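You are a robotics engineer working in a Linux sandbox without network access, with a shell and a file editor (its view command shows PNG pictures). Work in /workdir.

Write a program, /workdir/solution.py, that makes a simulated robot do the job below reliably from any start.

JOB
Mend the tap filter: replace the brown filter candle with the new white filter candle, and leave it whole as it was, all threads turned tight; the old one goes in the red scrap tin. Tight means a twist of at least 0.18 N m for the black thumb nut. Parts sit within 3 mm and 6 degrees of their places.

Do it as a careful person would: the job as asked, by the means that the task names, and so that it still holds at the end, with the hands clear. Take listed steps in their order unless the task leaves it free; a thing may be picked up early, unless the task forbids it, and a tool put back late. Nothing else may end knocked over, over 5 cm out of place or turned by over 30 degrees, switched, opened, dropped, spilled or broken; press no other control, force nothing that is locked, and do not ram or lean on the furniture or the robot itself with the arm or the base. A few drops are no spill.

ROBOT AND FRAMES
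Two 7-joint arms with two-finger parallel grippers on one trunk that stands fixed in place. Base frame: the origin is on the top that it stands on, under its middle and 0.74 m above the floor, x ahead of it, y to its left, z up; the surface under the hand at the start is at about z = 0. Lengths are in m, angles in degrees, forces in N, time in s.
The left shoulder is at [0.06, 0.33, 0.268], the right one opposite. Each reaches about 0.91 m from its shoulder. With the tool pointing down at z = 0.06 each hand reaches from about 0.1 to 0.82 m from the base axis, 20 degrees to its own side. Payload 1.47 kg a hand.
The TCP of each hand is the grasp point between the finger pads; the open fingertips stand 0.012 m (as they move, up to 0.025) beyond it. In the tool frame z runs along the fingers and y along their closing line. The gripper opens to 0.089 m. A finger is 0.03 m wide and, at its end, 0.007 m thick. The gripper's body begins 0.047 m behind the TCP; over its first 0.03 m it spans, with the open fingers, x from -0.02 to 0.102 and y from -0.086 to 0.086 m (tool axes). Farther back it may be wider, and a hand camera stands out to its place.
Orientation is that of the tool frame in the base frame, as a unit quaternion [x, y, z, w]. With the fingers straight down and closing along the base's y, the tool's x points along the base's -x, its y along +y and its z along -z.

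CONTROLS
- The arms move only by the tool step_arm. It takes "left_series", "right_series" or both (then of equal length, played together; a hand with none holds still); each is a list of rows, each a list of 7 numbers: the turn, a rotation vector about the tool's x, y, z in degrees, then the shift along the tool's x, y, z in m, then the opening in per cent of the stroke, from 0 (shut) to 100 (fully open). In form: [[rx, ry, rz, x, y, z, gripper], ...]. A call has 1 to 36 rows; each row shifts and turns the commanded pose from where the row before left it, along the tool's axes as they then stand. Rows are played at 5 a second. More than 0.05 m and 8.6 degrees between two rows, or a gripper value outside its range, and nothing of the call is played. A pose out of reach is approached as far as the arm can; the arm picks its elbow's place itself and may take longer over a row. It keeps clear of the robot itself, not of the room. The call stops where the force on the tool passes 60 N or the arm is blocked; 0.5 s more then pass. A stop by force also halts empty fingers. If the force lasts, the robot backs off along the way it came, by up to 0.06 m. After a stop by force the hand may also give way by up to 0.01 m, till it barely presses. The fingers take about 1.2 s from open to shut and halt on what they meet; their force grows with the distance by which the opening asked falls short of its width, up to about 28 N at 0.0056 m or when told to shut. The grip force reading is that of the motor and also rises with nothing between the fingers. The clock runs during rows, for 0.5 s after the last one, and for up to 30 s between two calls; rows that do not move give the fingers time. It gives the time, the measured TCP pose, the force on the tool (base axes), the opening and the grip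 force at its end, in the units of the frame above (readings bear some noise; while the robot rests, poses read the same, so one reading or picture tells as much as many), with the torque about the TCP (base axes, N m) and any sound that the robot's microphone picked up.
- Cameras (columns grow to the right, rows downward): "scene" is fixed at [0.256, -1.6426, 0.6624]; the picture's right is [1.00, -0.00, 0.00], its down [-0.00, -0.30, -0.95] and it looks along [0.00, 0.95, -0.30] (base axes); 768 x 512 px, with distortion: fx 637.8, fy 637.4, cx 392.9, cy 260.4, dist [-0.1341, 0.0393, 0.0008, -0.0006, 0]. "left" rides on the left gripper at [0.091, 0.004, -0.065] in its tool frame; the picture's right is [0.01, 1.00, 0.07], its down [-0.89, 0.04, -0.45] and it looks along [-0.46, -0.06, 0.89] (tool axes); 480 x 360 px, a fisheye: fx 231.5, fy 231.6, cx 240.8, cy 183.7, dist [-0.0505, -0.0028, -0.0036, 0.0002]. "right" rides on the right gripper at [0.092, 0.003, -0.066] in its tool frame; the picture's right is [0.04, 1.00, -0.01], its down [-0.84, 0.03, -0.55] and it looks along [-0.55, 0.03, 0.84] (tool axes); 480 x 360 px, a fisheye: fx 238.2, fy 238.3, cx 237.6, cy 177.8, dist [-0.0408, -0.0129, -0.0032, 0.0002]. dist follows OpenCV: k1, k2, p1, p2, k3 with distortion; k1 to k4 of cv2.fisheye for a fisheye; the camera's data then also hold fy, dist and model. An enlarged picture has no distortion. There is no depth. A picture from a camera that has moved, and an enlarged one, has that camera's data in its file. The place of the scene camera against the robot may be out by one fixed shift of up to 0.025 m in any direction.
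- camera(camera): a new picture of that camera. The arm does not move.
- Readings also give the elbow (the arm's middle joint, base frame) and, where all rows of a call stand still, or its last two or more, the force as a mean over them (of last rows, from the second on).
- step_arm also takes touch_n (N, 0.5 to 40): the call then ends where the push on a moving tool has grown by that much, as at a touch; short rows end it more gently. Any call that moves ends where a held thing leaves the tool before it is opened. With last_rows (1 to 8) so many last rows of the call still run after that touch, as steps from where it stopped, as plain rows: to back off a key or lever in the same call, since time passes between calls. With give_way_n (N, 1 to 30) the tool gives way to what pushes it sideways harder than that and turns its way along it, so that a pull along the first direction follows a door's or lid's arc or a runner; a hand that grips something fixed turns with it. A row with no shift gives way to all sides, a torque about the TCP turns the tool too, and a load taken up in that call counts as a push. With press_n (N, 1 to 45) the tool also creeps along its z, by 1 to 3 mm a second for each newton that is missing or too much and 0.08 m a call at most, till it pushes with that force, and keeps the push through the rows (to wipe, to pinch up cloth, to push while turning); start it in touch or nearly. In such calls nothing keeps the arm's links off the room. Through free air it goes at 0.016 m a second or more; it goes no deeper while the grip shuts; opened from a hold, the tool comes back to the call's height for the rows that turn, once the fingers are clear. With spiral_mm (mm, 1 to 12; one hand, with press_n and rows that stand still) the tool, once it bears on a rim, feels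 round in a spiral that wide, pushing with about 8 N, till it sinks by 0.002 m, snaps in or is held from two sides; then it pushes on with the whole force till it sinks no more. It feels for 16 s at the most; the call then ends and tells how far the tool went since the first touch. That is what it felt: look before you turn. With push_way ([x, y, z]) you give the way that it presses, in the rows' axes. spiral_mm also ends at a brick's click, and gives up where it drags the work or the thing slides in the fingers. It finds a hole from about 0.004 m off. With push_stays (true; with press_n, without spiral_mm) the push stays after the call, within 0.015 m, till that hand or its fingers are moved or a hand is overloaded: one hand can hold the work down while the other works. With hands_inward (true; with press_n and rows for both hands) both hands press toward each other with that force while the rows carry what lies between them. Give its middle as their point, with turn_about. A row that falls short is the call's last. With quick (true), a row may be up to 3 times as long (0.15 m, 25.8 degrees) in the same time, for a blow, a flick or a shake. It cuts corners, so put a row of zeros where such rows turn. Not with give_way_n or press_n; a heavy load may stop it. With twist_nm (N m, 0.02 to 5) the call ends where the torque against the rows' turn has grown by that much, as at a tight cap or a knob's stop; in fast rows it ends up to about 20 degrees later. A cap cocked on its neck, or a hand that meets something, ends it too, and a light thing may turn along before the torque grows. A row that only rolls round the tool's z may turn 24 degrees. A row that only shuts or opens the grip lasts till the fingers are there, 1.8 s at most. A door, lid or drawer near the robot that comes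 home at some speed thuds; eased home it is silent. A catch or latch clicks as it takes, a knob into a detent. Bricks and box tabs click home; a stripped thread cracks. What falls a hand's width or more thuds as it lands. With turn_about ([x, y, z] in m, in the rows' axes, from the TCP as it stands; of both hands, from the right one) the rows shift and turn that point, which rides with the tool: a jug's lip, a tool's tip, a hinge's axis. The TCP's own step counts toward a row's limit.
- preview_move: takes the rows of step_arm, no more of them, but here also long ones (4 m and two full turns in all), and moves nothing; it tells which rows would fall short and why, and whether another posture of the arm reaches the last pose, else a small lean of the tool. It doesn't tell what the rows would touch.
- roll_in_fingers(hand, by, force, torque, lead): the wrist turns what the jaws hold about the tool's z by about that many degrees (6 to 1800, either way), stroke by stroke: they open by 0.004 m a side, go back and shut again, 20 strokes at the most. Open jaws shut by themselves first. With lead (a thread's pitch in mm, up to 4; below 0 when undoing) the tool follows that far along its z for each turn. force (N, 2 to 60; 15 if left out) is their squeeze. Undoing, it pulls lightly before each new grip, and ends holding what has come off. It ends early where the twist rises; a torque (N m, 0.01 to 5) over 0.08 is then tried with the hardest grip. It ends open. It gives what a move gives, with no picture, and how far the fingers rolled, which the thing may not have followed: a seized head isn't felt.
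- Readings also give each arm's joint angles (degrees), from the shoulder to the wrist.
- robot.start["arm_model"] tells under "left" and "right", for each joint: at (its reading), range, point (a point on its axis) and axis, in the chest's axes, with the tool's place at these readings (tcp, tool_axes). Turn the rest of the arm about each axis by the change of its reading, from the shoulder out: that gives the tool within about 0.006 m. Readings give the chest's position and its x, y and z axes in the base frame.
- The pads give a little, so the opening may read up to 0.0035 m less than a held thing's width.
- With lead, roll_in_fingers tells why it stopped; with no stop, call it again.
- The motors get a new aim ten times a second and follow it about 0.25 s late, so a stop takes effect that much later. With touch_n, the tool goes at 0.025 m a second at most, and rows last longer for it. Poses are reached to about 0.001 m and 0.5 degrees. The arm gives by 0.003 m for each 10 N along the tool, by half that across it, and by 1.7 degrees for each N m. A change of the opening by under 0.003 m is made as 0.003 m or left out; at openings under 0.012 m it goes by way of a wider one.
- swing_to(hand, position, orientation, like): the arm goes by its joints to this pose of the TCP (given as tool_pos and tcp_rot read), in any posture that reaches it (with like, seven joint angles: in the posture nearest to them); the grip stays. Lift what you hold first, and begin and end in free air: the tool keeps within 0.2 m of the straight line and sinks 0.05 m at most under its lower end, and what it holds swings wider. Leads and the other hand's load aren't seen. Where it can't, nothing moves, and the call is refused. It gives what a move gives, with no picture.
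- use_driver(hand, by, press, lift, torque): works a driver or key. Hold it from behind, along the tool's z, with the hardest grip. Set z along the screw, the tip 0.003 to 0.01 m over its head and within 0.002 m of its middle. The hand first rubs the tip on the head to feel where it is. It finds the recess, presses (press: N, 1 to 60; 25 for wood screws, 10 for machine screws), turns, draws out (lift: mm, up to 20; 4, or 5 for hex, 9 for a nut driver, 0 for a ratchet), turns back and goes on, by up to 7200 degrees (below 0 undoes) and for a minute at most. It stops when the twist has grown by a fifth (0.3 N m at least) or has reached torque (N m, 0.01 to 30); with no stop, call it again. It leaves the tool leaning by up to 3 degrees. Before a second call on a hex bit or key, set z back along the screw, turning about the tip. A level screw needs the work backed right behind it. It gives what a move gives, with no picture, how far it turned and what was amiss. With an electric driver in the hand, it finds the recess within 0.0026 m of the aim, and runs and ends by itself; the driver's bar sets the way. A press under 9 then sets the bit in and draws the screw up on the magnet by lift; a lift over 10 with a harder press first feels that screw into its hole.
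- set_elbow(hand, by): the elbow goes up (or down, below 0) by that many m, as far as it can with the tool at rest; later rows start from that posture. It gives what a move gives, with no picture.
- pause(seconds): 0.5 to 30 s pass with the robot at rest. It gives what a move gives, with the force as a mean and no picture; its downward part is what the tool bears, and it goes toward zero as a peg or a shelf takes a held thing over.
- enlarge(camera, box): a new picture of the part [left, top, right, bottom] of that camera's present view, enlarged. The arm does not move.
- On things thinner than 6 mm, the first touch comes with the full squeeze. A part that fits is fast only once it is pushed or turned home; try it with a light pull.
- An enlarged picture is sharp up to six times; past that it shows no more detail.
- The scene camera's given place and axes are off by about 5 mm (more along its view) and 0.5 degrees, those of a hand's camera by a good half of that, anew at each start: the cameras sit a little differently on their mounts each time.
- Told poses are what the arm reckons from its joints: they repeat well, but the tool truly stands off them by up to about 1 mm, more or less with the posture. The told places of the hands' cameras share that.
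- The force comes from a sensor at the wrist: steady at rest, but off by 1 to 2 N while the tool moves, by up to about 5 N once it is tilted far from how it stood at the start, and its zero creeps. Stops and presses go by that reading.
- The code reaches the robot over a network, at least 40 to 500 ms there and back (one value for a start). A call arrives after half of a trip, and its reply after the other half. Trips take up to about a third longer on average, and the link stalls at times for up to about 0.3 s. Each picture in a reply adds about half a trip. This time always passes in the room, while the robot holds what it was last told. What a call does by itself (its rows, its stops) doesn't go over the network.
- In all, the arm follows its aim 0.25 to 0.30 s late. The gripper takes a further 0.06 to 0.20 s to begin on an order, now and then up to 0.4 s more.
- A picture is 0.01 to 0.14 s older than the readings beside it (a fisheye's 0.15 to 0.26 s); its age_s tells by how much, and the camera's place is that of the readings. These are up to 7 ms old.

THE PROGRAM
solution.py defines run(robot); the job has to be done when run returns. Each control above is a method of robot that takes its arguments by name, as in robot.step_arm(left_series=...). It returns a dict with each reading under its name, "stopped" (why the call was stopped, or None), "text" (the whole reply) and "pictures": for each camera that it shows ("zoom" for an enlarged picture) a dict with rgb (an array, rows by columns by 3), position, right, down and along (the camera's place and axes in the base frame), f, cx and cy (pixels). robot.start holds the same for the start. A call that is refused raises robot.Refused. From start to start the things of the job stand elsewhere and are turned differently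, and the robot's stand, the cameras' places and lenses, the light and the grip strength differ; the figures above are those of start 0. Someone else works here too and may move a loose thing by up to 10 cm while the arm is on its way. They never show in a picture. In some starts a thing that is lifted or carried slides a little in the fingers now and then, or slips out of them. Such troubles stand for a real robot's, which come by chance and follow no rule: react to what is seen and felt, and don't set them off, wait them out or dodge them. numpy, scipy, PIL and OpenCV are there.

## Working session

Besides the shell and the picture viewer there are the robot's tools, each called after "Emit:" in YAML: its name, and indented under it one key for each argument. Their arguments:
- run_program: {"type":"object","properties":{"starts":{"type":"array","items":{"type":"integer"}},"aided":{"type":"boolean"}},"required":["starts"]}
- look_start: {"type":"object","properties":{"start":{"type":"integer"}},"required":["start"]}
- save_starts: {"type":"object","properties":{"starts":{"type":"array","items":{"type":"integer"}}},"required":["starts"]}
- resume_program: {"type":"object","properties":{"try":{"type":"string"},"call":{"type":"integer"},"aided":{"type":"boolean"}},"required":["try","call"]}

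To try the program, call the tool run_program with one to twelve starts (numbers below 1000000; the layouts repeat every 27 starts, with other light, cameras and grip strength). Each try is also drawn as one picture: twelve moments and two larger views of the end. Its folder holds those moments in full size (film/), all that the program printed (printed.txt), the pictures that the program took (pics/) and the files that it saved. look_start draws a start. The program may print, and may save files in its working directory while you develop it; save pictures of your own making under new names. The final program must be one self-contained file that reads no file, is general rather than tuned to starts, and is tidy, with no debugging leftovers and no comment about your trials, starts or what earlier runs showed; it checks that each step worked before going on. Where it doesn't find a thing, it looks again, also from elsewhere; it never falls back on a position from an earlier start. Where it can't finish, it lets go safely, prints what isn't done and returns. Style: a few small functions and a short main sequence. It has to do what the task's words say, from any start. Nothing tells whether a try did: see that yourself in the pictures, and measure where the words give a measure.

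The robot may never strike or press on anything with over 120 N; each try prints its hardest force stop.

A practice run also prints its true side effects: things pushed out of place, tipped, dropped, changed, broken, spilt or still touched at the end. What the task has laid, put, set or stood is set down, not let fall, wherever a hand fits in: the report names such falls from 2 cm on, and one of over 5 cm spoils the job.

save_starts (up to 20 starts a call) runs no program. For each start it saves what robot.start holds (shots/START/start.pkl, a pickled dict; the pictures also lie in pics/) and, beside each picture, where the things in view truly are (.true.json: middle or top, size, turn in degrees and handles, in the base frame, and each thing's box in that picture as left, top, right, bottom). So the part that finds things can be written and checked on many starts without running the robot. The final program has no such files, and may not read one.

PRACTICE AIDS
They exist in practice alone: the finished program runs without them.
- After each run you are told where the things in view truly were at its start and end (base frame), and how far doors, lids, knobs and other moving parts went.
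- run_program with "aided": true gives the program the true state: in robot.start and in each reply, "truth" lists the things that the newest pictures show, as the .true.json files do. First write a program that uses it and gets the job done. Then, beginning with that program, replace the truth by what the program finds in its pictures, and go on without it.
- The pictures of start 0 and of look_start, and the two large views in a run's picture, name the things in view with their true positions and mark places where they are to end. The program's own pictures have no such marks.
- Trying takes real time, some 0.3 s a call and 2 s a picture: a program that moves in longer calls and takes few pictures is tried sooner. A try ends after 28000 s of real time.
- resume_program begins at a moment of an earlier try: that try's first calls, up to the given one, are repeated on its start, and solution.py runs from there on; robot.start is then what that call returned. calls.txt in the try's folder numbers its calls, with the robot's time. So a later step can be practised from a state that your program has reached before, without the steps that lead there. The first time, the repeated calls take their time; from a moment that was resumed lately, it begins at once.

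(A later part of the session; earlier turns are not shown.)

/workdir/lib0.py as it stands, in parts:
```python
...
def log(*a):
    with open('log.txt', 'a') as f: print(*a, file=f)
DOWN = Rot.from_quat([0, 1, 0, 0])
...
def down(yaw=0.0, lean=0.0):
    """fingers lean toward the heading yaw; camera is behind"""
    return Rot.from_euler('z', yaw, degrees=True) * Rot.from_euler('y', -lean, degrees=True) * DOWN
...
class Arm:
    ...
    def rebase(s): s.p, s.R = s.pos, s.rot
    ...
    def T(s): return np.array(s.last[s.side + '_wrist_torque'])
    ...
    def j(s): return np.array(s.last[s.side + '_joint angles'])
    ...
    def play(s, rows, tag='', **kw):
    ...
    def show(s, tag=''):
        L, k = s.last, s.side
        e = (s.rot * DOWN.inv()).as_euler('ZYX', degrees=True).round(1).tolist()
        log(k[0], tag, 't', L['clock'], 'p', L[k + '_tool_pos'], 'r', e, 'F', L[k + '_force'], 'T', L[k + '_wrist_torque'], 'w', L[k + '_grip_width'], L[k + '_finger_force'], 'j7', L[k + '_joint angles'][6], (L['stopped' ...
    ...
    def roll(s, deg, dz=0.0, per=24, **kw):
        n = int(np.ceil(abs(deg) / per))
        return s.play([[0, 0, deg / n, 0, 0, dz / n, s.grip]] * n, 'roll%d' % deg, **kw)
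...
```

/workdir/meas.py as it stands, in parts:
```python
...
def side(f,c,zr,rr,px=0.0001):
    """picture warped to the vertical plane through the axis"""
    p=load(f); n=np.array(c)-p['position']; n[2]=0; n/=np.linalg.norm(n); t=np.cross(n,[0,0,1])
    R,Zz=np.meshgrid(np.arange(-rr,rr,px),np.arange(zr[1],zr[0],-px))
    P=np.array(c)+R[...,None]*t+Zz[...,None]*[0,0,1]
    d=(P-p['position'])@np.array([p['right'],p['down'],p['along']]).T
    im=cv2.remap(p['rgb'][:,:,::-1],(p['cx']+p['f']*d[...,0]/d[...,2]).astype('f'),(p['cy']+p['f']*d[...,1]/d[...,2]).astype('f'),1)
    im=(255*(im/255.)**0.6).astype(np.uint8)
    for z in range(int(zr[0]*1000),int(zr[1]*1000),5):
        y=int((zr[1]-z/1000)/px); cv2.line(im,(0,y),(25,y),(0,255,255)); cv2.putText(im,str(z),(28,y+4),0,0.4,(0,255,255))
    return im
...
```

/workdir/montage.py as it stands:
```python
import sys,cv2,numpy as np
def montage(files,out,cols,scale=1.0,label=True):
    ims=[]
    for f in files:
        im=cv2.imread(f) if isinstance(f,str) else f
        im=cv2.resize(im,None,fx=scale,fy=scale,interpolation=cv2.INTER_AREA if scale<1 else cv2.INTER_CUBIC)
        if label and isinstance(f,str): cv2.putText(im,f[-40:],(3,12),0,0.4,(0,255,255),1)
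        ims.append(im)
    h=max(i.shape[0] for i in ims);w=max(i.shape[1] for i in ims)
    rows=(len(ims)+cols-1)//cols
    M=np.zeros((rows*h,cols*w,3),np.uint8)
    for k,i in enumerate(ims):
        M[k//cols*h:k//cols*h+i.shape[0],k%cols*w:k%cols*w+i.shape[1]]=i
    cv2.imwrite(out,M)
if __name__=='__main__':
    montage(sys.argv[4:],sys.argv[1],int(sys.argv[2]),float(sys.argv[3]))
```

View /workdir/v/a.png

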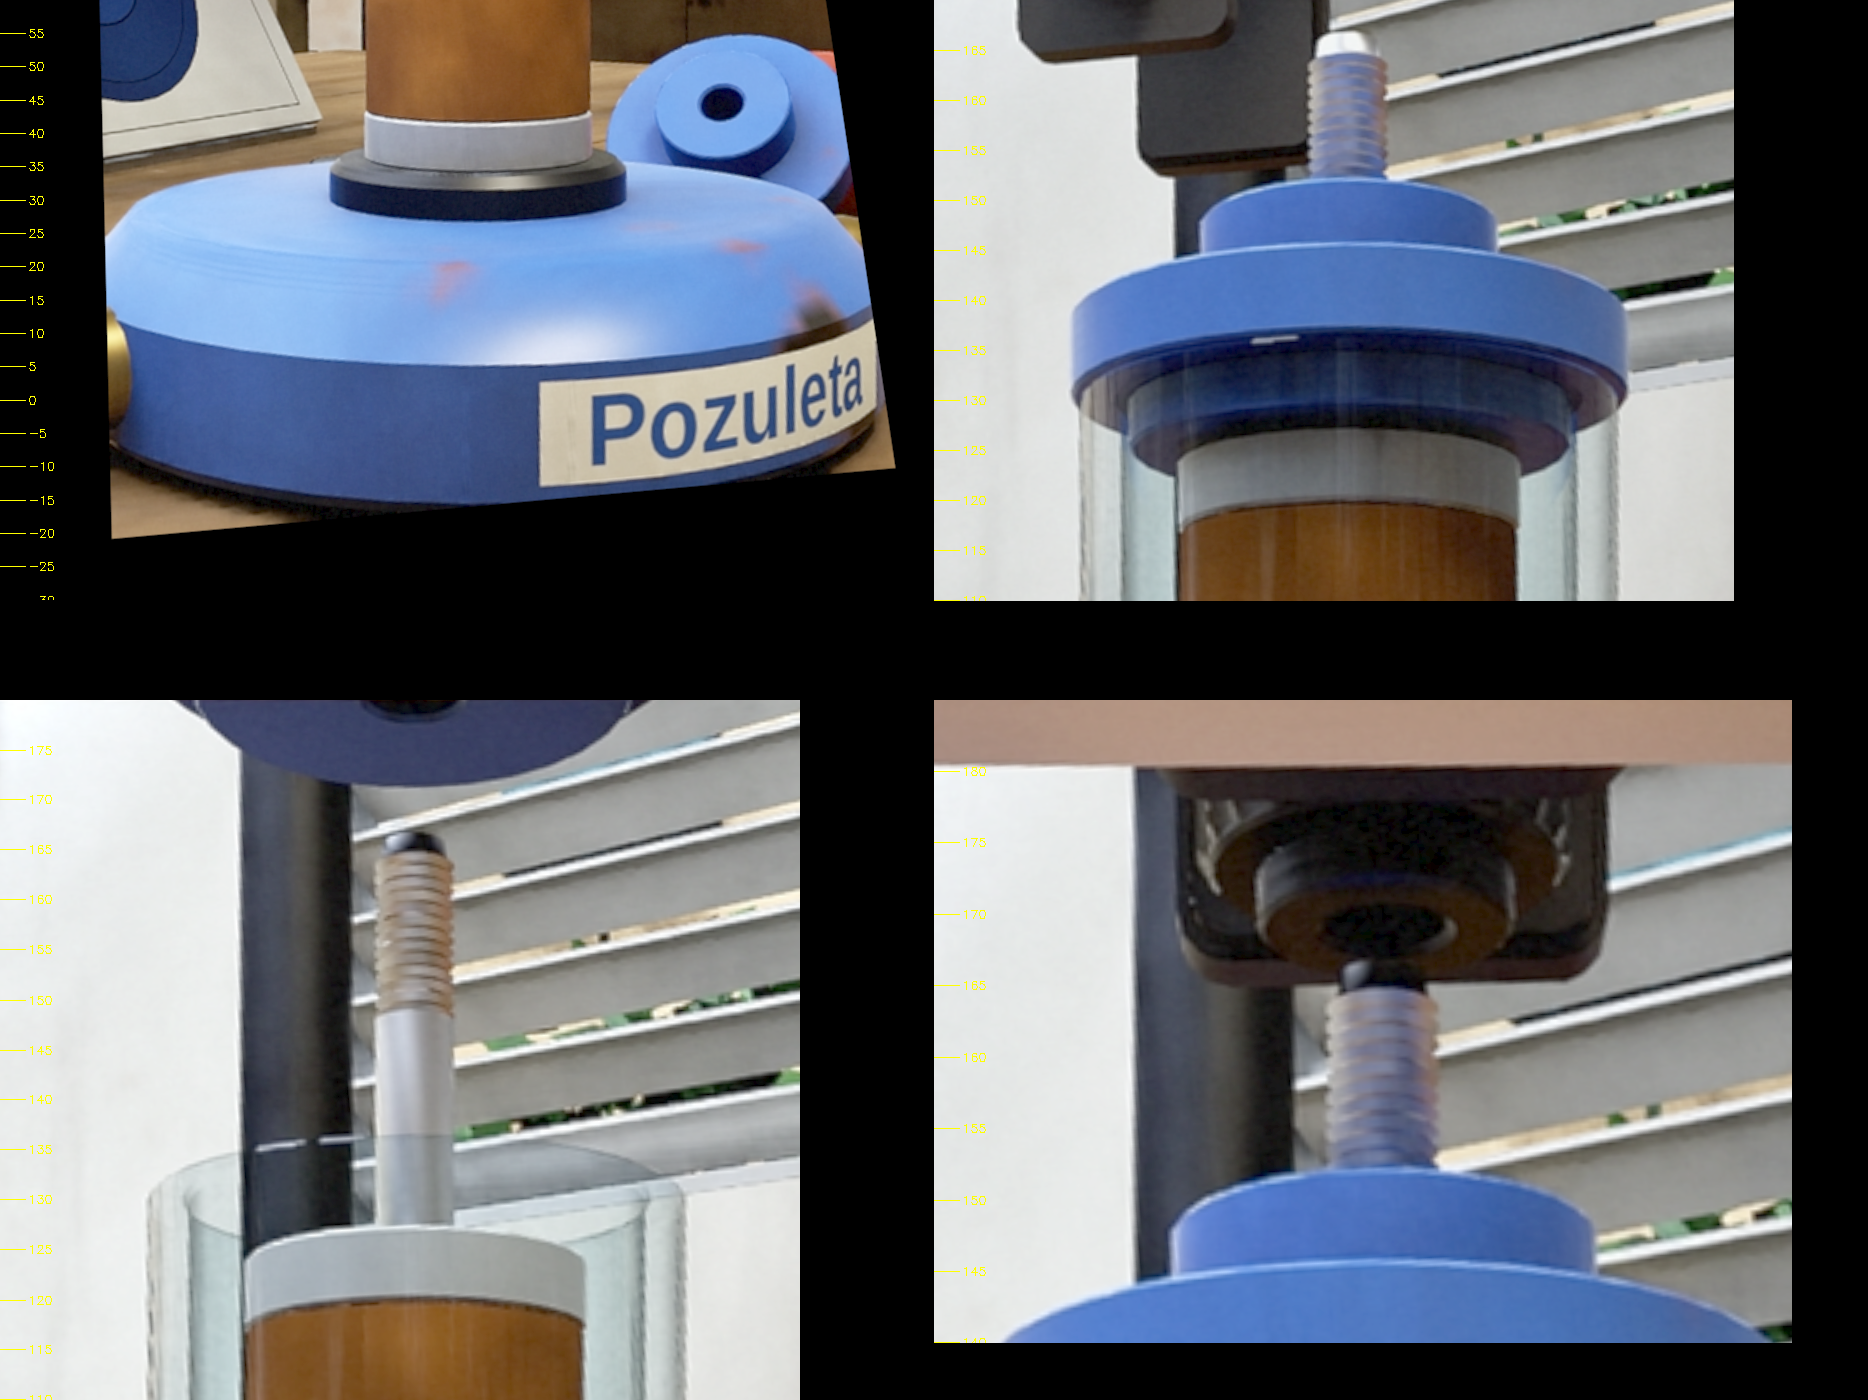

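```bash
cd /workdir && cat > body.py <<'E'
def sweep(a, pos, heading, lean=0):
    sg = 1 if a.side == 'left' else -1
    sh = np.array([0.06, 0.33 * sg])
    az = lambda p: np.degrees(np.arctan2(p[1] - sh[1], p[0] - sh[0]))
    h0, l0, _ = (a.rot * DOWN.inv()).as_euler('ZYX', degrees=True); l0 = -l0
    now = sg * a.j[6]
    want = (heading - az(pos)) % 360 - 180
    turn = want - now + az(pos) - az(a.pos)
    turn += (heading - h0 - turn + 180) % 360 - 180
    n = int(np.ceil(max(np.linalg.norm(pos - a.p) / 0.045, np.hypot(turn, lean - l0) / 8.3)))
    rows = []; p, R = a.p, a.R
    for t in np.arange(1, n + 1) / n:
        q = a.p + t * (pos - a.p); d = q[:2] - sh
        q[:2] = sh + d * max(1, 0.26 / np.linalg.norm(d)) if t * n > 1 else q[:2]
        Q = down(h0 + t * turn, l0 + t * (lean - l0))
        k = int(np.ceil(np.linalg.norm(q - p) / 0.049))
        rows += [[*((R.inv() * Q).as_rotvec(degrees=True) / k).tolist(), *(R.inv().apply(q - p) / k).tolist(), 100]] * k; p, R = q, Q
    a.play(rows); log(a.j); a.rebase()
def run(robot):
    a = Arm(robot, 'right'); l = Arm(robot, 'left')
    data = []
    def shot(h):
        r = robot.camera(camera=h.side); data.append((h.side, r['pictures'][h.side], r['truth']))
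    sweep(a, np.array([0.2, -0.57, 0.38]), -10)
    sweep(l, np.array([0.48, 0.10, 0.42]), 15); shot(l)
    sweep(l, np.array([0.28, 0.12, 0.42]), 20, -15); shot(l)
    sweep(l, np.array([0.2, 0.57, 0.38]), 110)
    sweep(a, np.array([0.48, -0.25, 0.42]), 180+11, -20); shot(a)
    sweep(a, np.array([0.28, -0.14, 0.42]), -20, -15); shot(a)
    pickle.dump((robot.start['truth'], data), open('survey.pkl', 'wb'))
E
cat lib0.py body.py > solution.py
```

```text
(no output)
```

Emit:
run_program:
  starts: [3,7,12,13,15,18,21,23]
  aided: true

```text
start 3: the program ran to its end; ended at 32 s after 11 calls; force stops 0; side effects: none; picture: runs/007_start3/film.png
truly, at the start (base frame, m): blue filter foot middle [0.17, -0.036, 0.085], turned -132.0 degrees; white filter candle middle [0.238, 0.215, 0.054], turned -100.0 degrees; clear filter tube middle [0.17, -0.036, 0.081], turned -132.0 degrees; blue filter lid middle [0.17, -0.036, 0.14], turned -132.0 degrees; black thumb nut middle [0.17, -0.036, 0.16], turned -132.0 degrees; brown filter candle middle [0.17, -0.036, 0.081], turned -132.0 degrees; scrap top [0.204, -0.252, 0.003], turned -66.0 degrees; tap filter leaflet middle [0.531, -0.036, 0.131], turned -85.0 degrees; candle board middle [0.219, 0.19, 0.012], turned -79.0 degrees; red scrap tin middle [0.204, -0.252, 0.014], turned -66.0 degrees
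truly, at the end (base frame, m): blue filter foot middle [0.17, -0.036, 0.085], turned -132.0 degrees; white filter candle middle [0.238, 0.215, 0.054], turned -100.0 degrees; clear filter tube middle [0.17, -0.036, 0.081], turned -132.0 degrees; blue filter lid middle [0.17, -0.036, 0.14], turned -132.0 degrees; black thumb nut middle [0.17, -0.036, 0.16], turned -132.0 degrees; brown filter candle middle [0.17, -0.036, 0.081], turned -132.0 degrees; scrap top [0.204, -0.252, 0.003], turned -66.0 degrees; pink wrapped soap middle [0.149, 0.581, 0.009], turned -58.0 degrees; tap filter leaflet middle [0.531, -0.036, 0.131], turned -85.0 degrees; red scrap tin middle [0.204, -0.252, 0.014], turned -66.0 degrees; folded red t-shirt middle [0.004, 0.68, 0.009], turned -92.0 degrees

start 7: the program ran to its end; ended at 31 s after 11 calls; force stops 0; side effects: none; picture: runs/007_start7/film.png
truly, at the start (base frame, m): blue filter foot middle [0.51, 0.093, 0.08], turned -2.0 degrees; white filter candle middle [0.322, -0.035, 0.049], turned -107.0 degrees; clear filter tube middle [0.51, 0.093, 0.077], turned -2.0 degrees; blue filter lid middle [0.51, 0.093, 0.137], turned -2.0 degrees; black thumb nut middle [0.51, 0.093, 0.16], turned -10.0 degrees; brown filter candle middle [0.51, 0.093, 0.077], turned -2.0 degrees; scrap top [0.786, 0.022, -0.004], turned 3.0 degrees; tap filter leaflet middle [0.555, 0.32, 0.124], turned 0.0 degrees; candle board middle [0.264, -0.018, 0.005], turned 30.0 degrees
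truly, at the end (base frame, m): blue filter foot middle [0.51, 0.093, 0.08], turned -2.0 degrees; white filter candle middle [0.322, -0.035, 0.049], turned -107.0 degrees; clear filter tube middle [0.51, 0.093, 0.077], turned -2.0 degrees; blue filter lid middle [0.51, 0.093, 0.137], turned -2.0 degrees; black thumb nut middle [0.51, 0.093, 0.16], turned -10.0 degrees; brown filter candle middle [0.51, 0.093, 0.077], turned -2.0 degrees; scrap top [0.786, 0.022, -0.004], turned 3.0 degrees; candle board middle [0.264, -0.018, 0.005], turned 30.0 degrees

start 12: the program ran to its end; ended at 31 s after 11 calls; force stops 0; side effects: none; picture: runs/007_start12/film.png
truly, at the start (base frame, m): blue filter foot middle [0.356, 0.079, 0.078], turned -144.0 degrees; white filter candle middle [0.466, 0.277, 0.049], turned -176.0 degrees; clear filter tube middle [0.356, 0.079, 0.075], turned -144.0 degrees; blue filter lid middle [0.356, 0.079, 0.131], turned -144.0 degrees; black thumb nut middle [0.356, 0.079, 0.152], turned -2.0 degrees; brown filter candle middle [0.356, 0.079, 0.075], turned -144.0 degrees; scrap top [0.144, -0.054, -0.001], turned -124.0 degrees; candle board middle [0.445, 0.297, 0.008], turned -115.0 degrees; tap filter leaflet middle [0.543, -0.054, 0.128], turned -108.0 degrees; red scrap tin middle [0.144, -0.054, 0.01], turned -124.0 degrees
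truly, at the end (base frame, m): blue filter foot middle [0.356, 0.079, 0.078], turned -144.0 degrees; white filter candle middle [0.466, 0.277, 0.049], turned -176.0 degrees; clear filter tube middle [0.356, 0.079, 0.075], turned -144.0 degrees; blue filter lid middle [0.356, 0.079, 0.131], turned -144.0 degrees; black thumb nut middle [0.356, 0.079, 0.152], turned -2.0 degrees; brown filter candle middle [0.356, 0.079, 0.075], turned -144.0 degrees; scrap top [0.144, -0.054, -0.001], turned -124.0 degrees; tap filter leaflet middle [0.543, -0.054, 0.128], turned -108.0 degrees; red scrap tin middle [0.144, -0.054, 0.01], turned -124.0 degrees

start 13: the program ran to its end; ended at 29 s after 11 calls; force stops 0; side effects: none; picture: runs/007_start13/film.png
truly, at the start (base frame, m): blue filter foot middle [0.416, 0.108, 0.087], turned -25.0 degrees; white filter candle middle [0.174, 0.038, 0.056], turned -8.0 degrees; clear filter tube middle [0.416, 0.108, 0.084], turned -25.0 degrees; blue filter lid middle [0.416, 0.108, 0.143], turned -25.0 degrees; black thumb nut middle [0.416, 0.108, 0.166], turned -140.0 degrees; brown filter candle middle [0.416, 0.108, 0.084], turned -25.0 degrees; scrap top [0.653, 0.138, 0.004], turned 25.0 degrees; tap filter leaflet middle [0.386, 0.39, 0.132], turned 11.0 degrees; candle board middle [0.211, 0.064, 0.013], turned 9.0 degrees
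truly, at the end (base frame, m): blue filter foot middle [0.416, 0.108, 0.087], turned -25.0 degrees; white filter candle middle [0.174, 0.038, 0.056], turned -8.0 degrees; clear filter tube middle [0.416, 0.108, 0.084], turned -25.0 degrees; blue filter lid middle [0.416, 0.108, 0.143], turned -25.0 degrees; black thumb nut middle [0.416, 0.108, 0.166], turned -140.0 degrees; brown filter candle middle [0.416, 0.108, 0.084], turned -25.0 degrees; scrap top [0.653, 0.138, 0.004], turned 25.0 degrees; tap filter leaflet middle [0.386, 0.39, 0.132], turned 11.0 degrees

start 15: the program ran to its end; ended at 21 s after 10 calls; force stops 0; side effects: none; picture: runs/007_start15/film.png
truly, at the start (base frame, m): blue filter foot middle [0.341, -0.338, 0.085], turned -21.0 degrees; white filter candle middle [0.185, -0.175, 0.055], turned -48.0 degrees; clear filter tube middle [0.341, -0.338, 0.082], turned -21.0 degrees; blue filter lid middle [0.341, -0.338, 0.14], turned -21.0 degrees; black thumb nut middle [0.341, -0.338, 0.161], turned 155.0 degrees; brown filter candle middle [0.341, -0.338, 0.082], turned -21.0 degrees; scrap top [0.564, -0.463, 0.004], turned -82.0 degrees; tap filter leaflet middle [0.564, -0.118, 0.132], turned -48.0 degrees; red scrap tin middle [0.564, -0.463, 0.015], turned -82.0 degrees; candle board middle [0.226, -0.171, 0.013], turned -55.0 degrees
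truly, at the end (base frame, m): blue filter foot middle [0.341, -0.338, 0.085], turned -21.0 degrees; white filter candle middle [0.185, -0.175, 0.055], turned -48.0 degrees; clear filter tube middle [0.341, -0.338, 0.082], turned -21.0 degrees; blue filter lid middle [0.341, -0.338, 0.14], turned -21.0 degrees; black thumb nut middle [0.341, -0.338, 0.161], turned 155.0 degrees; brown filter candle middle [0.341, -0.338, 0.082], turned -21.0 degrees; scrap top [0.564, -0.463, 0.004], turned -82.0 degrees; candle board middle [0.226, -0.171, 0.013], turned -55.0 degrees; tap filter leaflet middle [0.564, -0.118, 0.132], turned -48.0 degrees

start 18: the program ran to its end; ended at 31 s after 11 calls; force stops 0; side effects: none; picture: runs/007_start18/film.png
truly, at the start (base frame, m): blue filter foot middle [0.178, 0.047, 0.08], turned -127.0 degrees; white filter candle middle [0.309, 0.254, 0.05], turned -139.0 degrees; clear filter tube middle [0.178, 0.047, 0.076], turned -127.0 degrees; blue filter lid middle [0.178, 0.047, 0.134], turned -127.0 degrees; black thumb nut middle [0.178, 0.047, 0.156], turned 119.0 degrees; brown filter candle middle [0.178, 0.047, 0.076], turned -127.0 degrees; scrap top [0.205, -0.185, -0.001], turned -106.0 degrees; tap filter leaflet middle [0.527, 0.016, 0.127], turned -108.0 degrees; candle board middle [0.273, 0.284, 0.007], turned -107.0 degrees; red scrap tin middle [0.205, -0.185, 0.011], turned -106.0 degrees
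truly, at the end (base frame, m): blue filter foot middle [0.178, 0.047, 0.08], turned -127.0 degrees; white filter candle middle [0.309, 0.254, 0.05], turned -139.0 degrees; clear filter tube middle [0.178, 0.047, 0.076], turned -127.0 degrees; blue filter lid middle [0.178, 0.047, 0.134], turned -127.0 degrees; black thumb nut middle [0.178, 0.047, 0.156], turned 119.0 degrees; brown filter candle middle [0.178, 0.047, 0.076], turned -127.0 degrees; scrap top [0.205, -0.185, -0.001], turned -106.0 degrees; red scrap tin middle [0.205, -0.185, 0.011], turned -106.0 degrees; pink wrapped soap middle [0.326, 0.722, 0.005], turned -79.0 degrees; folded red t-shirt middle [0.151, 0.799, 0.005], turned -103.0 degrees; tap filter leaflet middle [0.527, 0.016, 0.127], turned -108.0 degrees

start 21: the program ran to its end; ended at 20 s after 10 calls; force stops 0; side effects: none; picture: runs/007_start21/film.png
truly, at the start (base frame, m): blue filter foot middle [0.238, -0.287, 0.082], turned -79.0 degrees; white filter candle middle [0.115, -0.02, 0.053], turned -19.0 degrees; clear filter tube middle [0.238, -0.287, 0.079], turned -79.0 degrees; blue filter lid middle [0.238, -0.287, 0.135], turned -79.0 degrees; black thumb nut middle [0.238, -0.287, 0.155], turned -79.0 degrees; brown filter candle middle [0.238, -0.287, 0.079], turned -79.0 degrees; scrap top [0.382, -0.43, 0.003], turned -45.0 degrees; tap filter leaflet middle [0.562, -0.1, 0.132], turned -57.0 degrees; red scrap tin middle [0.382, -0.43, 0.014], turned -45.0 degrees
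truly, at the end (base frame, m): blue filter foot middle [0.238, -0.287, 0.082], turned -79.0 degrees; white filter candle middle [0.115, -0.02, 0.053], turned -19.0 degrees; clear filter tube middle [0.238, -0.287, 0.079], turned -79.0 degrees; blue filter lid middle [0.238, -0.287, 0.135], turned -79.0 degrees; black thumb nut middle [0.238, -0.287, 0.155], turned -79.0 degrees; brown filter candle middle [0.238, -0.287, 0.079], turned -79.0 degrees; scrap top [0.382, -0.43, 0.003], turned -45.0 degrees; tap filter leaflet middle [0.562, -0.1, 0.132], turned -57.0 degrees; candle board middle [0.163, -0.037, 0.012], turned -33.0 degrees

start 23: the program ran to its end; ended at 30 s after 11 calls; force stops 0; side effects: none; picture: runs/007_start23/film.png
truly, at the start (base frame, m): blue filter foot middle [0.379, 0.086, 0.087], turned -11.0 degrees; white filter candle middle [0.196, 0.049, 0.056], turned 60.0 degrees; clear filter tube middle [0.379, 0.086, 0.083], turned -11.0 degrees; blue filter lid middle [0.379, 0.086, 0.142], turned -11.0 degrees; black thumb nut middle [0.379, 0.086, 0.163], turned 130.0 degrees; brown filter candle middle [0.379, 0.086, 0.083], turned -11.0 degrees; scrap top [0.667, 0.013, 0.004], turned 7.0 degrees; tap filter leaflet middle [0.359, 0.358, 0.132], turned 4.0 degrees; red scrap tin middle [0.667, 0.013, 0.014], turned 7.0 degrees
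truly, at the end (base frame, m): blue filter foot middle [0.379, 0.086, 0.087], turned -11.0 degrees; white filter candle middle [0.196, 0.049, 0.056], turned 60.0 degrees; clear filter tube middle [0.379, 0.086, 0.083], turned -11.0 degrees; blue filter lid middle [0.379, 0.086, 0.142], turned -11.0 degrees; black thumb nut middle [0.379, 0.086, 0.163], turned 130.0 degrees; brown filter candle middle [0.379, 0.086, 0.083], turned -11.0 degrees; scrap top [0.667, 0.013, 0.004], turned 7.0 degrees; tap filter leaflet middle [0.359, 0.358, 0.132], turned 4.0 degrees
```

```bash
cd /workdir; grep -l "reach\|stopped" runs/007*/log.txt; cut -c1-75 runs/007_start7/log.txt; python3 montage.py v/a.png 4 0.9 $(for s in 3 7 12 13 21; do ls runs/007_start$s/pics/*{left,right}.png | grep -v 000_ | sort; done)
```

```text
r  t 7.9 p [0.2556, -0.5016, 0.3805] r [64.1, 0.3, 0.0] F [0.0, 0.0, -0.1] 
r  t 10.6 p [0.2004, -0.5699, 0.3778] r [-9.8, -0.2, 0.2] F [0.0, -0.1, 0.2
[-57.2 -37.5  -1.7 125.1  -0.7  92.5 131.1]
l  t 12.6 p [0.4804, 0.0992, 0.4203] r [14.8, -0.0, 0.1] F [-0.2, 0.1, -0.4
[  60.6    4.2  -33.8   81.     2.3   95.6 -138.1]
l  t 15.2 p [0.2791, 0.1201, 0.4195] r [20.2, 14.8, -0.0] F [-0.5, -0.2, -0
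[  65.3  -27.   -22.1  108.7    3.8  102.6 -113.2]
l  t 19.7 p [0.193, 0.5686, 0.3807] r [110.0, 0.3, -0.0] F [-0.6, 0.1, 0.1]
[ 15.8 -60.3 -36.  121.6 -32.7 109.9 -86.3]
r  t 25.7 p [0.4817, -0.2504, 0.4173] r [-169.1, 19.6, 0.3] F [0.3, 0.2, 0.
[  6.  -23.8   3.6 115.6   1.9  68.6  -1.7]
r  t 30.6 p [0.2792, -0.1407, 0.4201] r [-19.8, 15.1, 0.2] F [0.5, -0.8, -0
[  46.1  -26.7  -11.   109.7    8.   104.8 -122.1]
```

View /workdir/v/a.png

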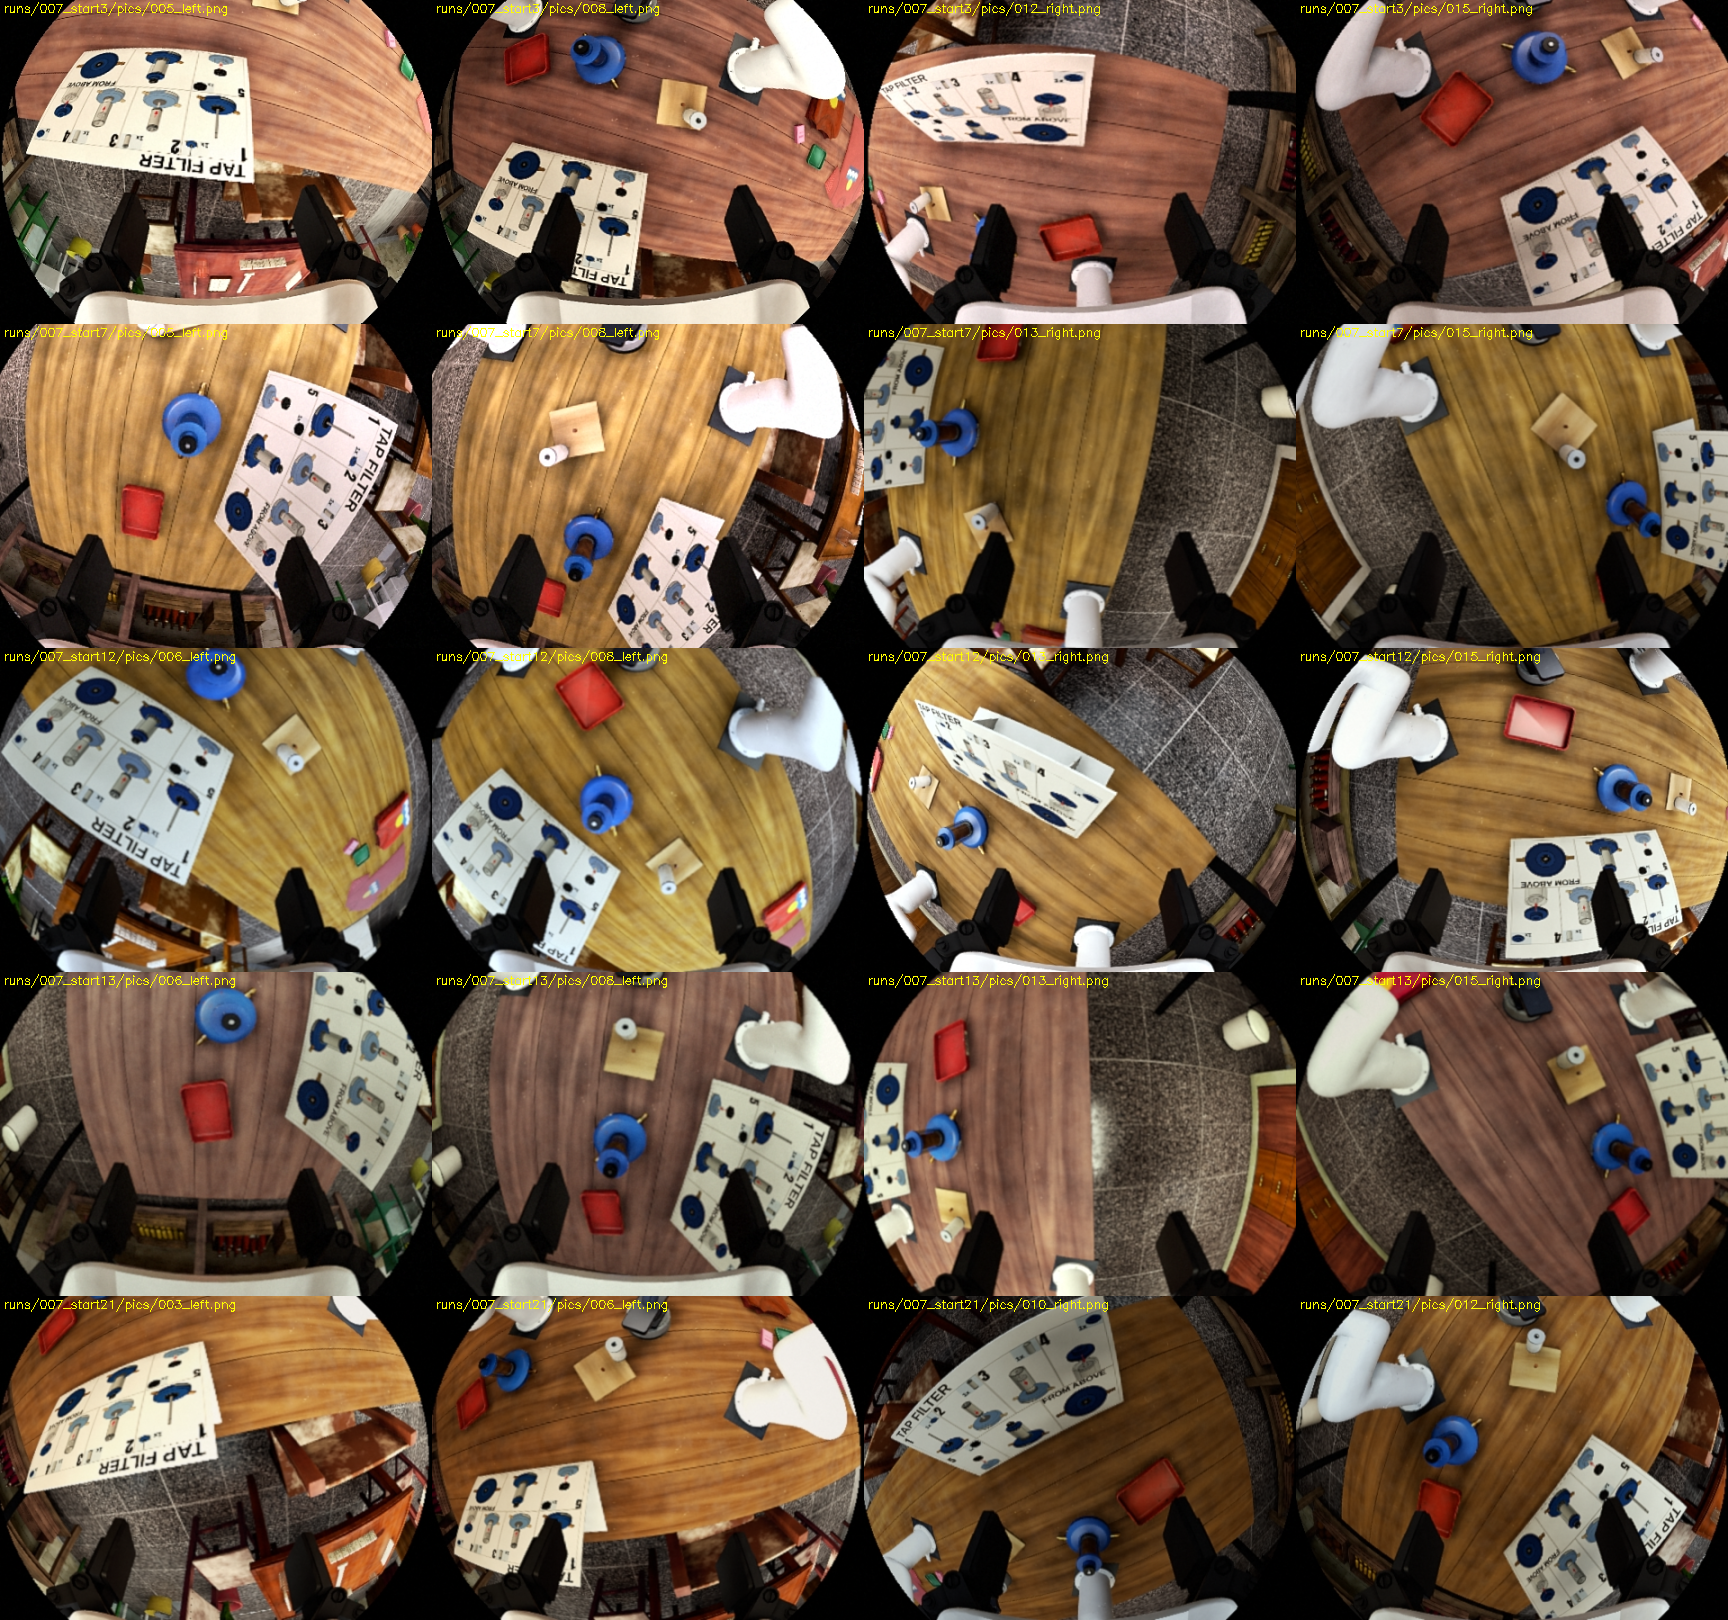

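```bash
mkdir -p /workdir/src && cd /workdir && cat > src/a_geom.py <<'E'
"""Mend the tap filter: take it apart, scrap the brown candle, build it up with the white one.

All parts of the filter are turned shapes on one rod. They are found and measured by laying
their outlines over the pictures of the hand cameras. Poses are 4 x 4 matrices in the base
frame, lengths are in m and angles in degrees.
"""
from collections import namedtuple
from functools import cached_property
from itertools import product

import cv2
import numpy as np
from numpy.linalg import inv, norm
from scipy import ndimage
from scipy.spatial.transform import Rotation

# A shape is a list of drums round one axis. A solid drum hides what lies behind it; of its
# edges, those named are looked for: t(op), b(ottom), s(ides). The true scale is measured.
Drum = namedtuple("Drum", "radius low high edges solid", defaults=("tbs", True))
FOOT = [Drum(.062, .0015, .018), Drum(.052, .018, .031, ""), Drum(.0232, .031, .036, "b"),
        Drum(.004, .037, .170, "s"), Drum(.0031, .170, .172, "t")]
CANDLE = [Drum(.0177, 0, .091), Drum(.006, .091, .091, "t", False)]
TUBE = [Drum(.028, 0, .1035, solid=False), Drum(.0238, 0, .1035, "t", False)]
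LID = [Drum(.023, 0, .0055, "b"), Drum(.029, .0055, .0145), Drum(.0155, .0145, .0238),
       Drum(.0052, .0238, .0238, "t", False)]
NUT = [Drum(.0092, 0, .004, "b"), Drum(.0127, .004, .0165), Drum(.0048, .0165, .0165, "t", False)]
FOOT_TOP, ROD_TOP = .031, .172

STROKE = .089
X, Y, UP = np.eye(3)


class Setback(Exception):
    """A step did not work out."""


# ---------------------------------------------------------------- geometry

def pose(position=(0, 0, 0), turn=(0, 0, 0)):
    result = np.eye(4)
    result[:3, :3] = Rotation.from_rotvec(turn, degrees=True).as_matrix()
    result[:3, 3] = position
    return result


def turn_of(frame):
    return Rotation.from_matrix(frame[:3, :3]).as_rotvec(degrees=True)


def part_of(step, share):
    return pose(step[:3, 3] * share, turn_of(step) * share)


def transform(frame, points):
    return points @ frame[:3, :3].T + frame[:3, 3]


def raised(frame, height):
    return pose(UP * height) @ frame


def tool_pose(position, heading, lean=0):
    """Fingers down and leaning toward the heading, with the camera behind them."""
    return pose(position, UP * heading) @ pose(turn=Y * (180 - lean))


def bearing(vector):
    return np.degrees(np.arctan2(vector[1], vector[0]))


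def heading_of(tool):
    return bearing(tool[:3, 1]) - 90


def tilt_of(axis):
    return np.degrees(np.arccos(np.clip(axis[2], -1, 1)))


def wrapped(angle):
    return (angle + 180) % 360 - 180


def grid(span, step):
    """Points of a square round the origin in the xy plane."""
    line = np.arange(-round(span / step), round(span / step) + 1) * step
    return np.array([(x, y, 0) for x in line for y in line])


def fingertip(opening):
    """How far the fingertips stand beyond the TCP; they swing on links of 55 mm."""
    return np.sqrt(.055 ** 2 - (opening / 2 - .009) ** 2) - .030


E
cat > src/b_vision.py <<'E'
# ---------------------------------------------------------------- seeing

class View:
    """A picture of a hand camera, with the pose of the camera and of its hand."""

    def __init__(self, picture, tool, opening, correction):
        self.picture, self.tool, self.opening = picture, tool, opening
        told = pose(picture["position"])
        told[:3, :3] = np.transpose([picture["right"], picture["down"], picture["along"]])
        self.camera = told @ correction
        self.size = np.array(picture["rgb"].shape[1::-1])

    def project(self, points, nudge=np.eye(4)):
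        lens = self.picture
        local = transform(inv(self.camera @ nudge), points)
        if lens.get("model") == "fisheye":
            off_axis = norm(local[..., :2], axis=-1) + 1e-9
            angle = np.minimum(np.arctan2(off_axis, local[..., 2]), 1.4)
            gain = angle * np.polyval([*lens["dist"][::-1], 1], angle ** 2) / off_axis
        else:
            gain = 1 / np.maximum(local[..., 2], 1e-3)
        focus = lens["f"], lens.get("fy", lens["f"])
        return local[..., :2] * gain[..., None] * focus + (lens["cx"], lens["cy"])

    def sample(self, image, pixels):
        return cv2.remap(image, pixels.astype(np.float32), None, cv2.INTER_LINEAR)

    def normals(self, points, tangents):
        along = self.project(points + tangents * 1e-4) - self.project(points)
        return along[:, ::-1] * (1, -1) / norm(along, axis=1, keepdims=True)

    def unhidden(self, points):
        """Which points the hand's own fingers and body leave in sight."""
        eye, ends = transform(inv(self.tool), self.camera[:3, 3]), transform(inv(self.tool), points)
        length = norm(ends - eye, axis=-1, keepdims=True)
        clear = np.ones(points.shape[:-1], bool)
        for distance in np.arange(.05, .16, .005):
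            x, y, z = np.moveaxis(eye + (ends - eye) * np.minimum(distance / length, 1), -1, 0)
            out, back = abs(y) - self.opening / 2, fingertip(self.opening) + .001 - z
            clear &= ~((abs(x) < .017) & (back > 0) & (out > -.0005) & (out < .008 + back / 3))
            clear &= ~((abs(x) < .04) & (z < -.045))
        return clear

    @cached_property
    def slopes(self):
        """Colour gradients, rows x columns x 6, in units of the picture's usual gradient."""
        tone = cv2.GaussianBlur(np.sqrt(self.picture["rgb"].astype(np.float32) + 10), (0, 0), 1.0)
        tone += 1.5 * (tone - tone.mean(axis=2, keepdims=True))
        both = np.dstack([cv2.Sobel(tone, -1, 1, 0), cv2.Sobel(tone, -1, 0, 1)])
        return both / max(np.median(norm(both, axis=2)), .5)

    @cached_property
    def edge_maps(self):
        """For eight directions of the normal, how surely (0 to 1) such an edge passes near a pixel."""
        power = (self.slopes ** 2).sum(axis=2) + 1e-6
        maps = []
        for angle in np.arange(8) * np.pi / 8:
            across = self.slopes[..., :3] * np.cos(angle) + self.slopes[..., 3:] * np.sin(angle)
            sure = ((across ** 2).sum(axis=2) / power) ** 4 * power / (power + 6)
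            maps.append(cv2.GaussianBlur(cv2.dilate(sure, np.ones((3, 3))), (0, 0), 1.0))
        return np.pad(np.array(maps)[:, 1:-1, 1:-1], ((0, 0), (1, 1), (1, 1)))


def outline(shape, frame, view, spacing):
    """Points and tangents, in the shape's own frame, of the edges that the view can show."""
    eye = transform(inv(frame), view.camera[:3, 3])
    points, tangents = [], []
    for drum in shape:
        count = int(np.clip(2 * np.pi * drum.radius, .06, .25) / spacing)
        angles = np.linspace(0, 2 * np.pi, count, endpoint=False)
        spokes = np.c_[np.cos(angles), np.sin(angles), 0 * angles]
        for edge, height in (("t", drum.high), ("b", drum.low)):
            if edge in drum.edges:
                points.append(spokes * drum.radius + UP * height)
                tangents.append(spokes[:, [1, 0, 2]] * (-1, 1, 0))
        if "s" in drum.edges and norm(eye[:2]) > 1.5 * drum.radius:
            heights = np.arange(drum.low + spacing, drum.high - spacing, 2 * spacing)
            for side in (-1, 1):
                angle = np.arctan2(eye[1], eye[0]) + side * np.arccos(drum.radius / norm(eye[:2]))
                points.append(np.outer(heights, UP) + (X * np.cos(angle) + Y * np.sin(angle)) * drum.radius)
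                tangents.append(np.tile(UP, (len(heights), 1)))
    points, tangents = np.vstack(points), np.vstack(tangents)
    sight = (eye - points) / norm(eye - points, axis=1, keepdims=True)
    rays = points[:, None] + sight[:, None] * np.r_[.001, .002, np.arange(.004, .17, .003)][:, None]
    radius, height = norm(rays[..., :2], axis=2), rays[..., 2]
    seen = view.unhidden(transform(frame, points))
    for drum in shape:
        if drum.solid:
            seen &= ~((radius < drum.radius - 1e-4) & (height > drum.low) & (height < drum.high)).any(axis=1)
    return points[seen], tangents[seen]


def match(view, shape, frame, shifts):
    """How well (0 to 1) the shape's outline lies on edges, for each small shift of its pose."""
    points, tangents = outline(shape, frame, view, .004)
    if len(points) < 20:
        return np.zeros(len(shifts))
    points, tangents = transform(frame, points), tangents @ frame[:3, :3].T
    direction = np.round(bearing(view.normals(points, tangents).T) / 22.5).astype(int) % 8
    rates = np.array([view.project(points + axis * .005) - view.project(points - axis * .005)
                      for axis in np.eye(3)]) / .01
    pixels = view.project(points) + np.tensordot(shifts, rates, 1)
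    pixels = np.clip(np.round(pixels).astype(int), 0, view.size - 1)
    return view.edge_maps[direction, pixels[..., 1], pixels[..., 0]].mean(axis=1)


def search(views, shape, frames, shifts):
    """The score and the pose of the best match among the shifted frames; the two best views count."""
    best = 0, frames[0]
    for frame in frames:
        scores = np.sort([match(view, shape, frame, shifts) for view in views], axis=0)[-2:].mean(axis=0)
        if scores.max() > best[0]:
            best = scores.max(), pose(shifts[scores.argmax()]) @ frame
    return best


def nearest_edges(view, points, tangents, reach):
    """For outline points: the edge pixels found within reach of them, the normals and the strengths."""
    pixels, normals = view.project(points), view.normals(points, tangents)
    width = max(2.5, reach * view.picture["f"] / norm(points.mean(axis=0) - view.camera[:3, 3]))
    offsets = np.linspace(-1.5, 1.5, 61) * width
    slopes = view.sample(view.slopes, pixels[:, None] + normals[:, None] * offsets[:, None])
    slopes = slopes.reshape(len(points), -1, 2, 3)
    across = norm(np.einsum("pojc,pj->poc", slopes, normals), axis=2)
    strength = across * (across / (norm(slopes, axis=(2, 3)) + 1e-6)) ** 4
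    peaks = (across >= np.roll(across, 1, axis=1)) & (across > np.roll(across, -1, axis=1))
    peaks[:, [0, -1]] = False
    chosen = (peaks * strength / (strength + 6) * np.exp(-(offsets / width) ** 2 / 2)).argmax(axis=1)
    return pixels + normals * offsets[chosen, None], normals, (peaks * strength)[np.arange(len(points)), chosen]


Fit = namedtuple("Fit", "frame scale correction support")


def fit(views, shape, frame, shift, tilt=(0, 0), scale=0, camera=(0, 0), reach=.003):
    """Draw a shape's outline onto the edges in the views.

    shift and tilt (along and about the shape's axes), scale and camera (its shift and turn on the
    hand) tell how far each may be off. support is the share of the outline that lies on edges.
    """
    doubt = np.r_[shift, tilt, scale, [camera[0]] * 3, [camera[1]] * 3]

    def unpack(guess):
        values = guess * doubt
        return frame @ pose(values[:3], (*values[3:5], 0)), 1 + values[5], pose(values[6:9], values[9:])

    def misses(guess, edges):
        placed, size, nudge = unpack(guess)
        return np.concatenate([((view.project(transform(placed, points * size), nudge) - pixels) * normals).sum(axis=1)
                               for view, points, pixels, normals, _ in edges])

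    guess = np.zeros(12)
    outlines = [(view, *outline(shape, frame, view, .0015)) for view in views]
    outlines = [entry for entry in outlines if len(entry[1]) > 20]
    if not outlines:
        return Fit(*unpack(guess), 0)
    for width in np.geomspace(reach, .0005, 7):
        placed, size, nudge = unpack(guess)
        edges = []
        for view, points, tangents in outlines:
            apparent = view.camera @ inv(view.camera @ nudge) @ placed
            edges.append((view, points, *nearest_edges(
                view, transform(apparent, points * size), tangents @ apparent[:3, :3].T, width)))
        strength = np.concatenate([entry[4] for entry in edges])
        miss = misses(guess, edges)
        rates = np.transpose([(misses(guess + step, edges) - miss) / .01 for step in np.eye(12) * .01])
        for _ in range(5):
            weight = .2 * strength ** 2 / (strength ** 2 + 9) / (1 + (miss * .0006 / width) ** 2) ** 2
            step = -np.linalg.solve(rates.T * weight @ rates + np.eye(12), rates.T @ (weight * miss) + guess)
            guess, miss = guess + step, miss + rates @ step
    shown = np.concatenate([((pixels > 0) & (pixels < view.size)).all(axis=1) for view, _, pixels, _, _ in edges])
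    return Fit(*unpack(guess), ((abs(miss) < 1.5) & (strength > 1.5)).sum() / max(shown.sum(), len(shown) / 2))


E
cat > dev.py <<'E'
import json, glob, pickle, time, sys
exec(''.join(open(f).read() for f in sorted(glob.glob('/workdir/src/[a-y]_*.py'))))
from montage import montage
def load(f):
    d=json.load(open(f.replace('.png','.json')))
    d={k:(np.array(v) if isinstance(v,list) else v) for k,v in d.items()}
    d['rgb']=cv2.imread(f)[:,:,::-1].copy(); return d
def fake_view(p, opening=0.089, corr=np.eye(4)):
    v=View(p,np.eye(4),opening,corr)
    m=pose((0.091,0.003,-0.065)); m[:3,:3]=np.transpose([[0,1,0],[-.866,0,-.5],[-.5,0,.866]])
    v.tool=v.camera@inv(m); return v
def sc(shape,s,z=0,edges=None): return [Drum(d.radius*s,(d.low+z)*s,(d.high+z)*s,d.edges if edges is None else edges,d.solid) for d in shape]
def draw(view,shape,frame,size=1,nudge=np.eye(4),k=1):
    im=cv2.resize(view.picture['rgb'][:,:,::-1],None,fx=k,fy=k,interpolation=cv2.INTER_CUBIC)
    p,_=outline(shape,frame,view,.0015)
    for u in view.project(transform(frame,p*size),nudge):
        u=np.round((u+.5)*k-.5).astype(int); cv2.circle(im,tuple(int(x) for x in np.clip(u,-9,9999)),1,(0,255,0),-1)
    return im
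E
cat > t1.py <<'E'
from dev import *
stack=lambda s: sc(FOOT,s)+sc(CANDLE,s,.037)+sc(TUBE,s,.031)+sc(LID,s,.129)+sc(NUT,s,.154)
for d in sorted(glob.glob('runs/007*')):
    tr,data=pickle.load(open(d+'/survey.pkl','rb')); T={t['name']:t for t in tr}
    views=[fake_view(p) for _,p,_ in data]
    for name,shape,z in (('blue filter foot',stack(1),-.004),('white filter candle',CANDLE,.006)):
        t=time.time()
        frames=[pose(p+(.36,0,z)) for p in grid(.48,.08) if abs(p[0])<.33]
        res=[]
        for f in frames: res.append(search(views,shape,[f],grid(.04,.004)))
        res.sort(key=lambda r:-r[0]); b=res[0]
        sec=[r for r in res if norm(r[1][:2,3]-b[1][:2,3])>.03][0]
        print(d,name,'%.2f'%b[0],((b[1][:2,3]-T[name]['centre'][:2])*1000).round(),'second %.2f'%sec[0],sec[1][:2,3].round(2),'%.1fs'%(time.time()-t))
E
python3 t1.py
```

```text
runs/007_start12 blue filter foot 0.68 [-4. -3.] second 0.45 [ 0.7  -0.03] 3.4s
runs/007_start12 white filter candle 0.72 [-2. -5.] second 0.65 [ 0.51 -0.02] 0.8s
runs/007_start13 blue filter foot 0.73 [0. 4.] second 0.49 [ 0.48 -0.47] 3.4s
runs/007_start13 white filter candle 0.70 [-2.  2.] second 0.66 [0.42 0.11] 0.8s
runs/007_start15 blue filter foot 0.71 [-1.  2.] second 0.46 [ 0.7  -0.01] 3.4s
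runs/007_start15 white filter candle 0.77 [ 3. -1.] second 0.53 [ 0.34 -0.36] 0.8s
runs/007_start18 blue filter foot 0.72 [ 2. -3.] second 0.45 [0.48 0.49] 3.3s
runs/007_start18 white filter candle 0.73 [-5. -2.] second 0.62 [0.49 0.05] 0.8s
runs/007_start21 blue filter foot 0.72 [ 2. -1.] second 0.51 [ 0.68 -0.01] 3.2s
runs/007_start21 white filter candle 0.77 [ 1. -4.] second 0.55 [0.5  0.24] 0.8s
runs/007_start23 blue filter foot 0.77 [1. 2.] second 0.49 [0.51 0.5 ] 3.1s
runs/007_start23 white filter candle 0.71 [-0. -1.] second 0.68 [0.38 0.09] 0.8s
runs/007_start3 blue filter foot 0.68 [-2. -0.] second 0.40 [0.72 0.07] 3.6s
runs/007_start3 white filter candle 0.72 [2. 1.] second 0.53 [ 0.48 -0.02] 0.9s
runs/007_start7 blue filter foot 0.74 [-2. -1.] second 0.45 [0.49 0.5 ] 3.8s
runs/007_start7 white filter candle 0.77 [-2. -5.] second 0.57 [0.53 0.27] 0.9s
```

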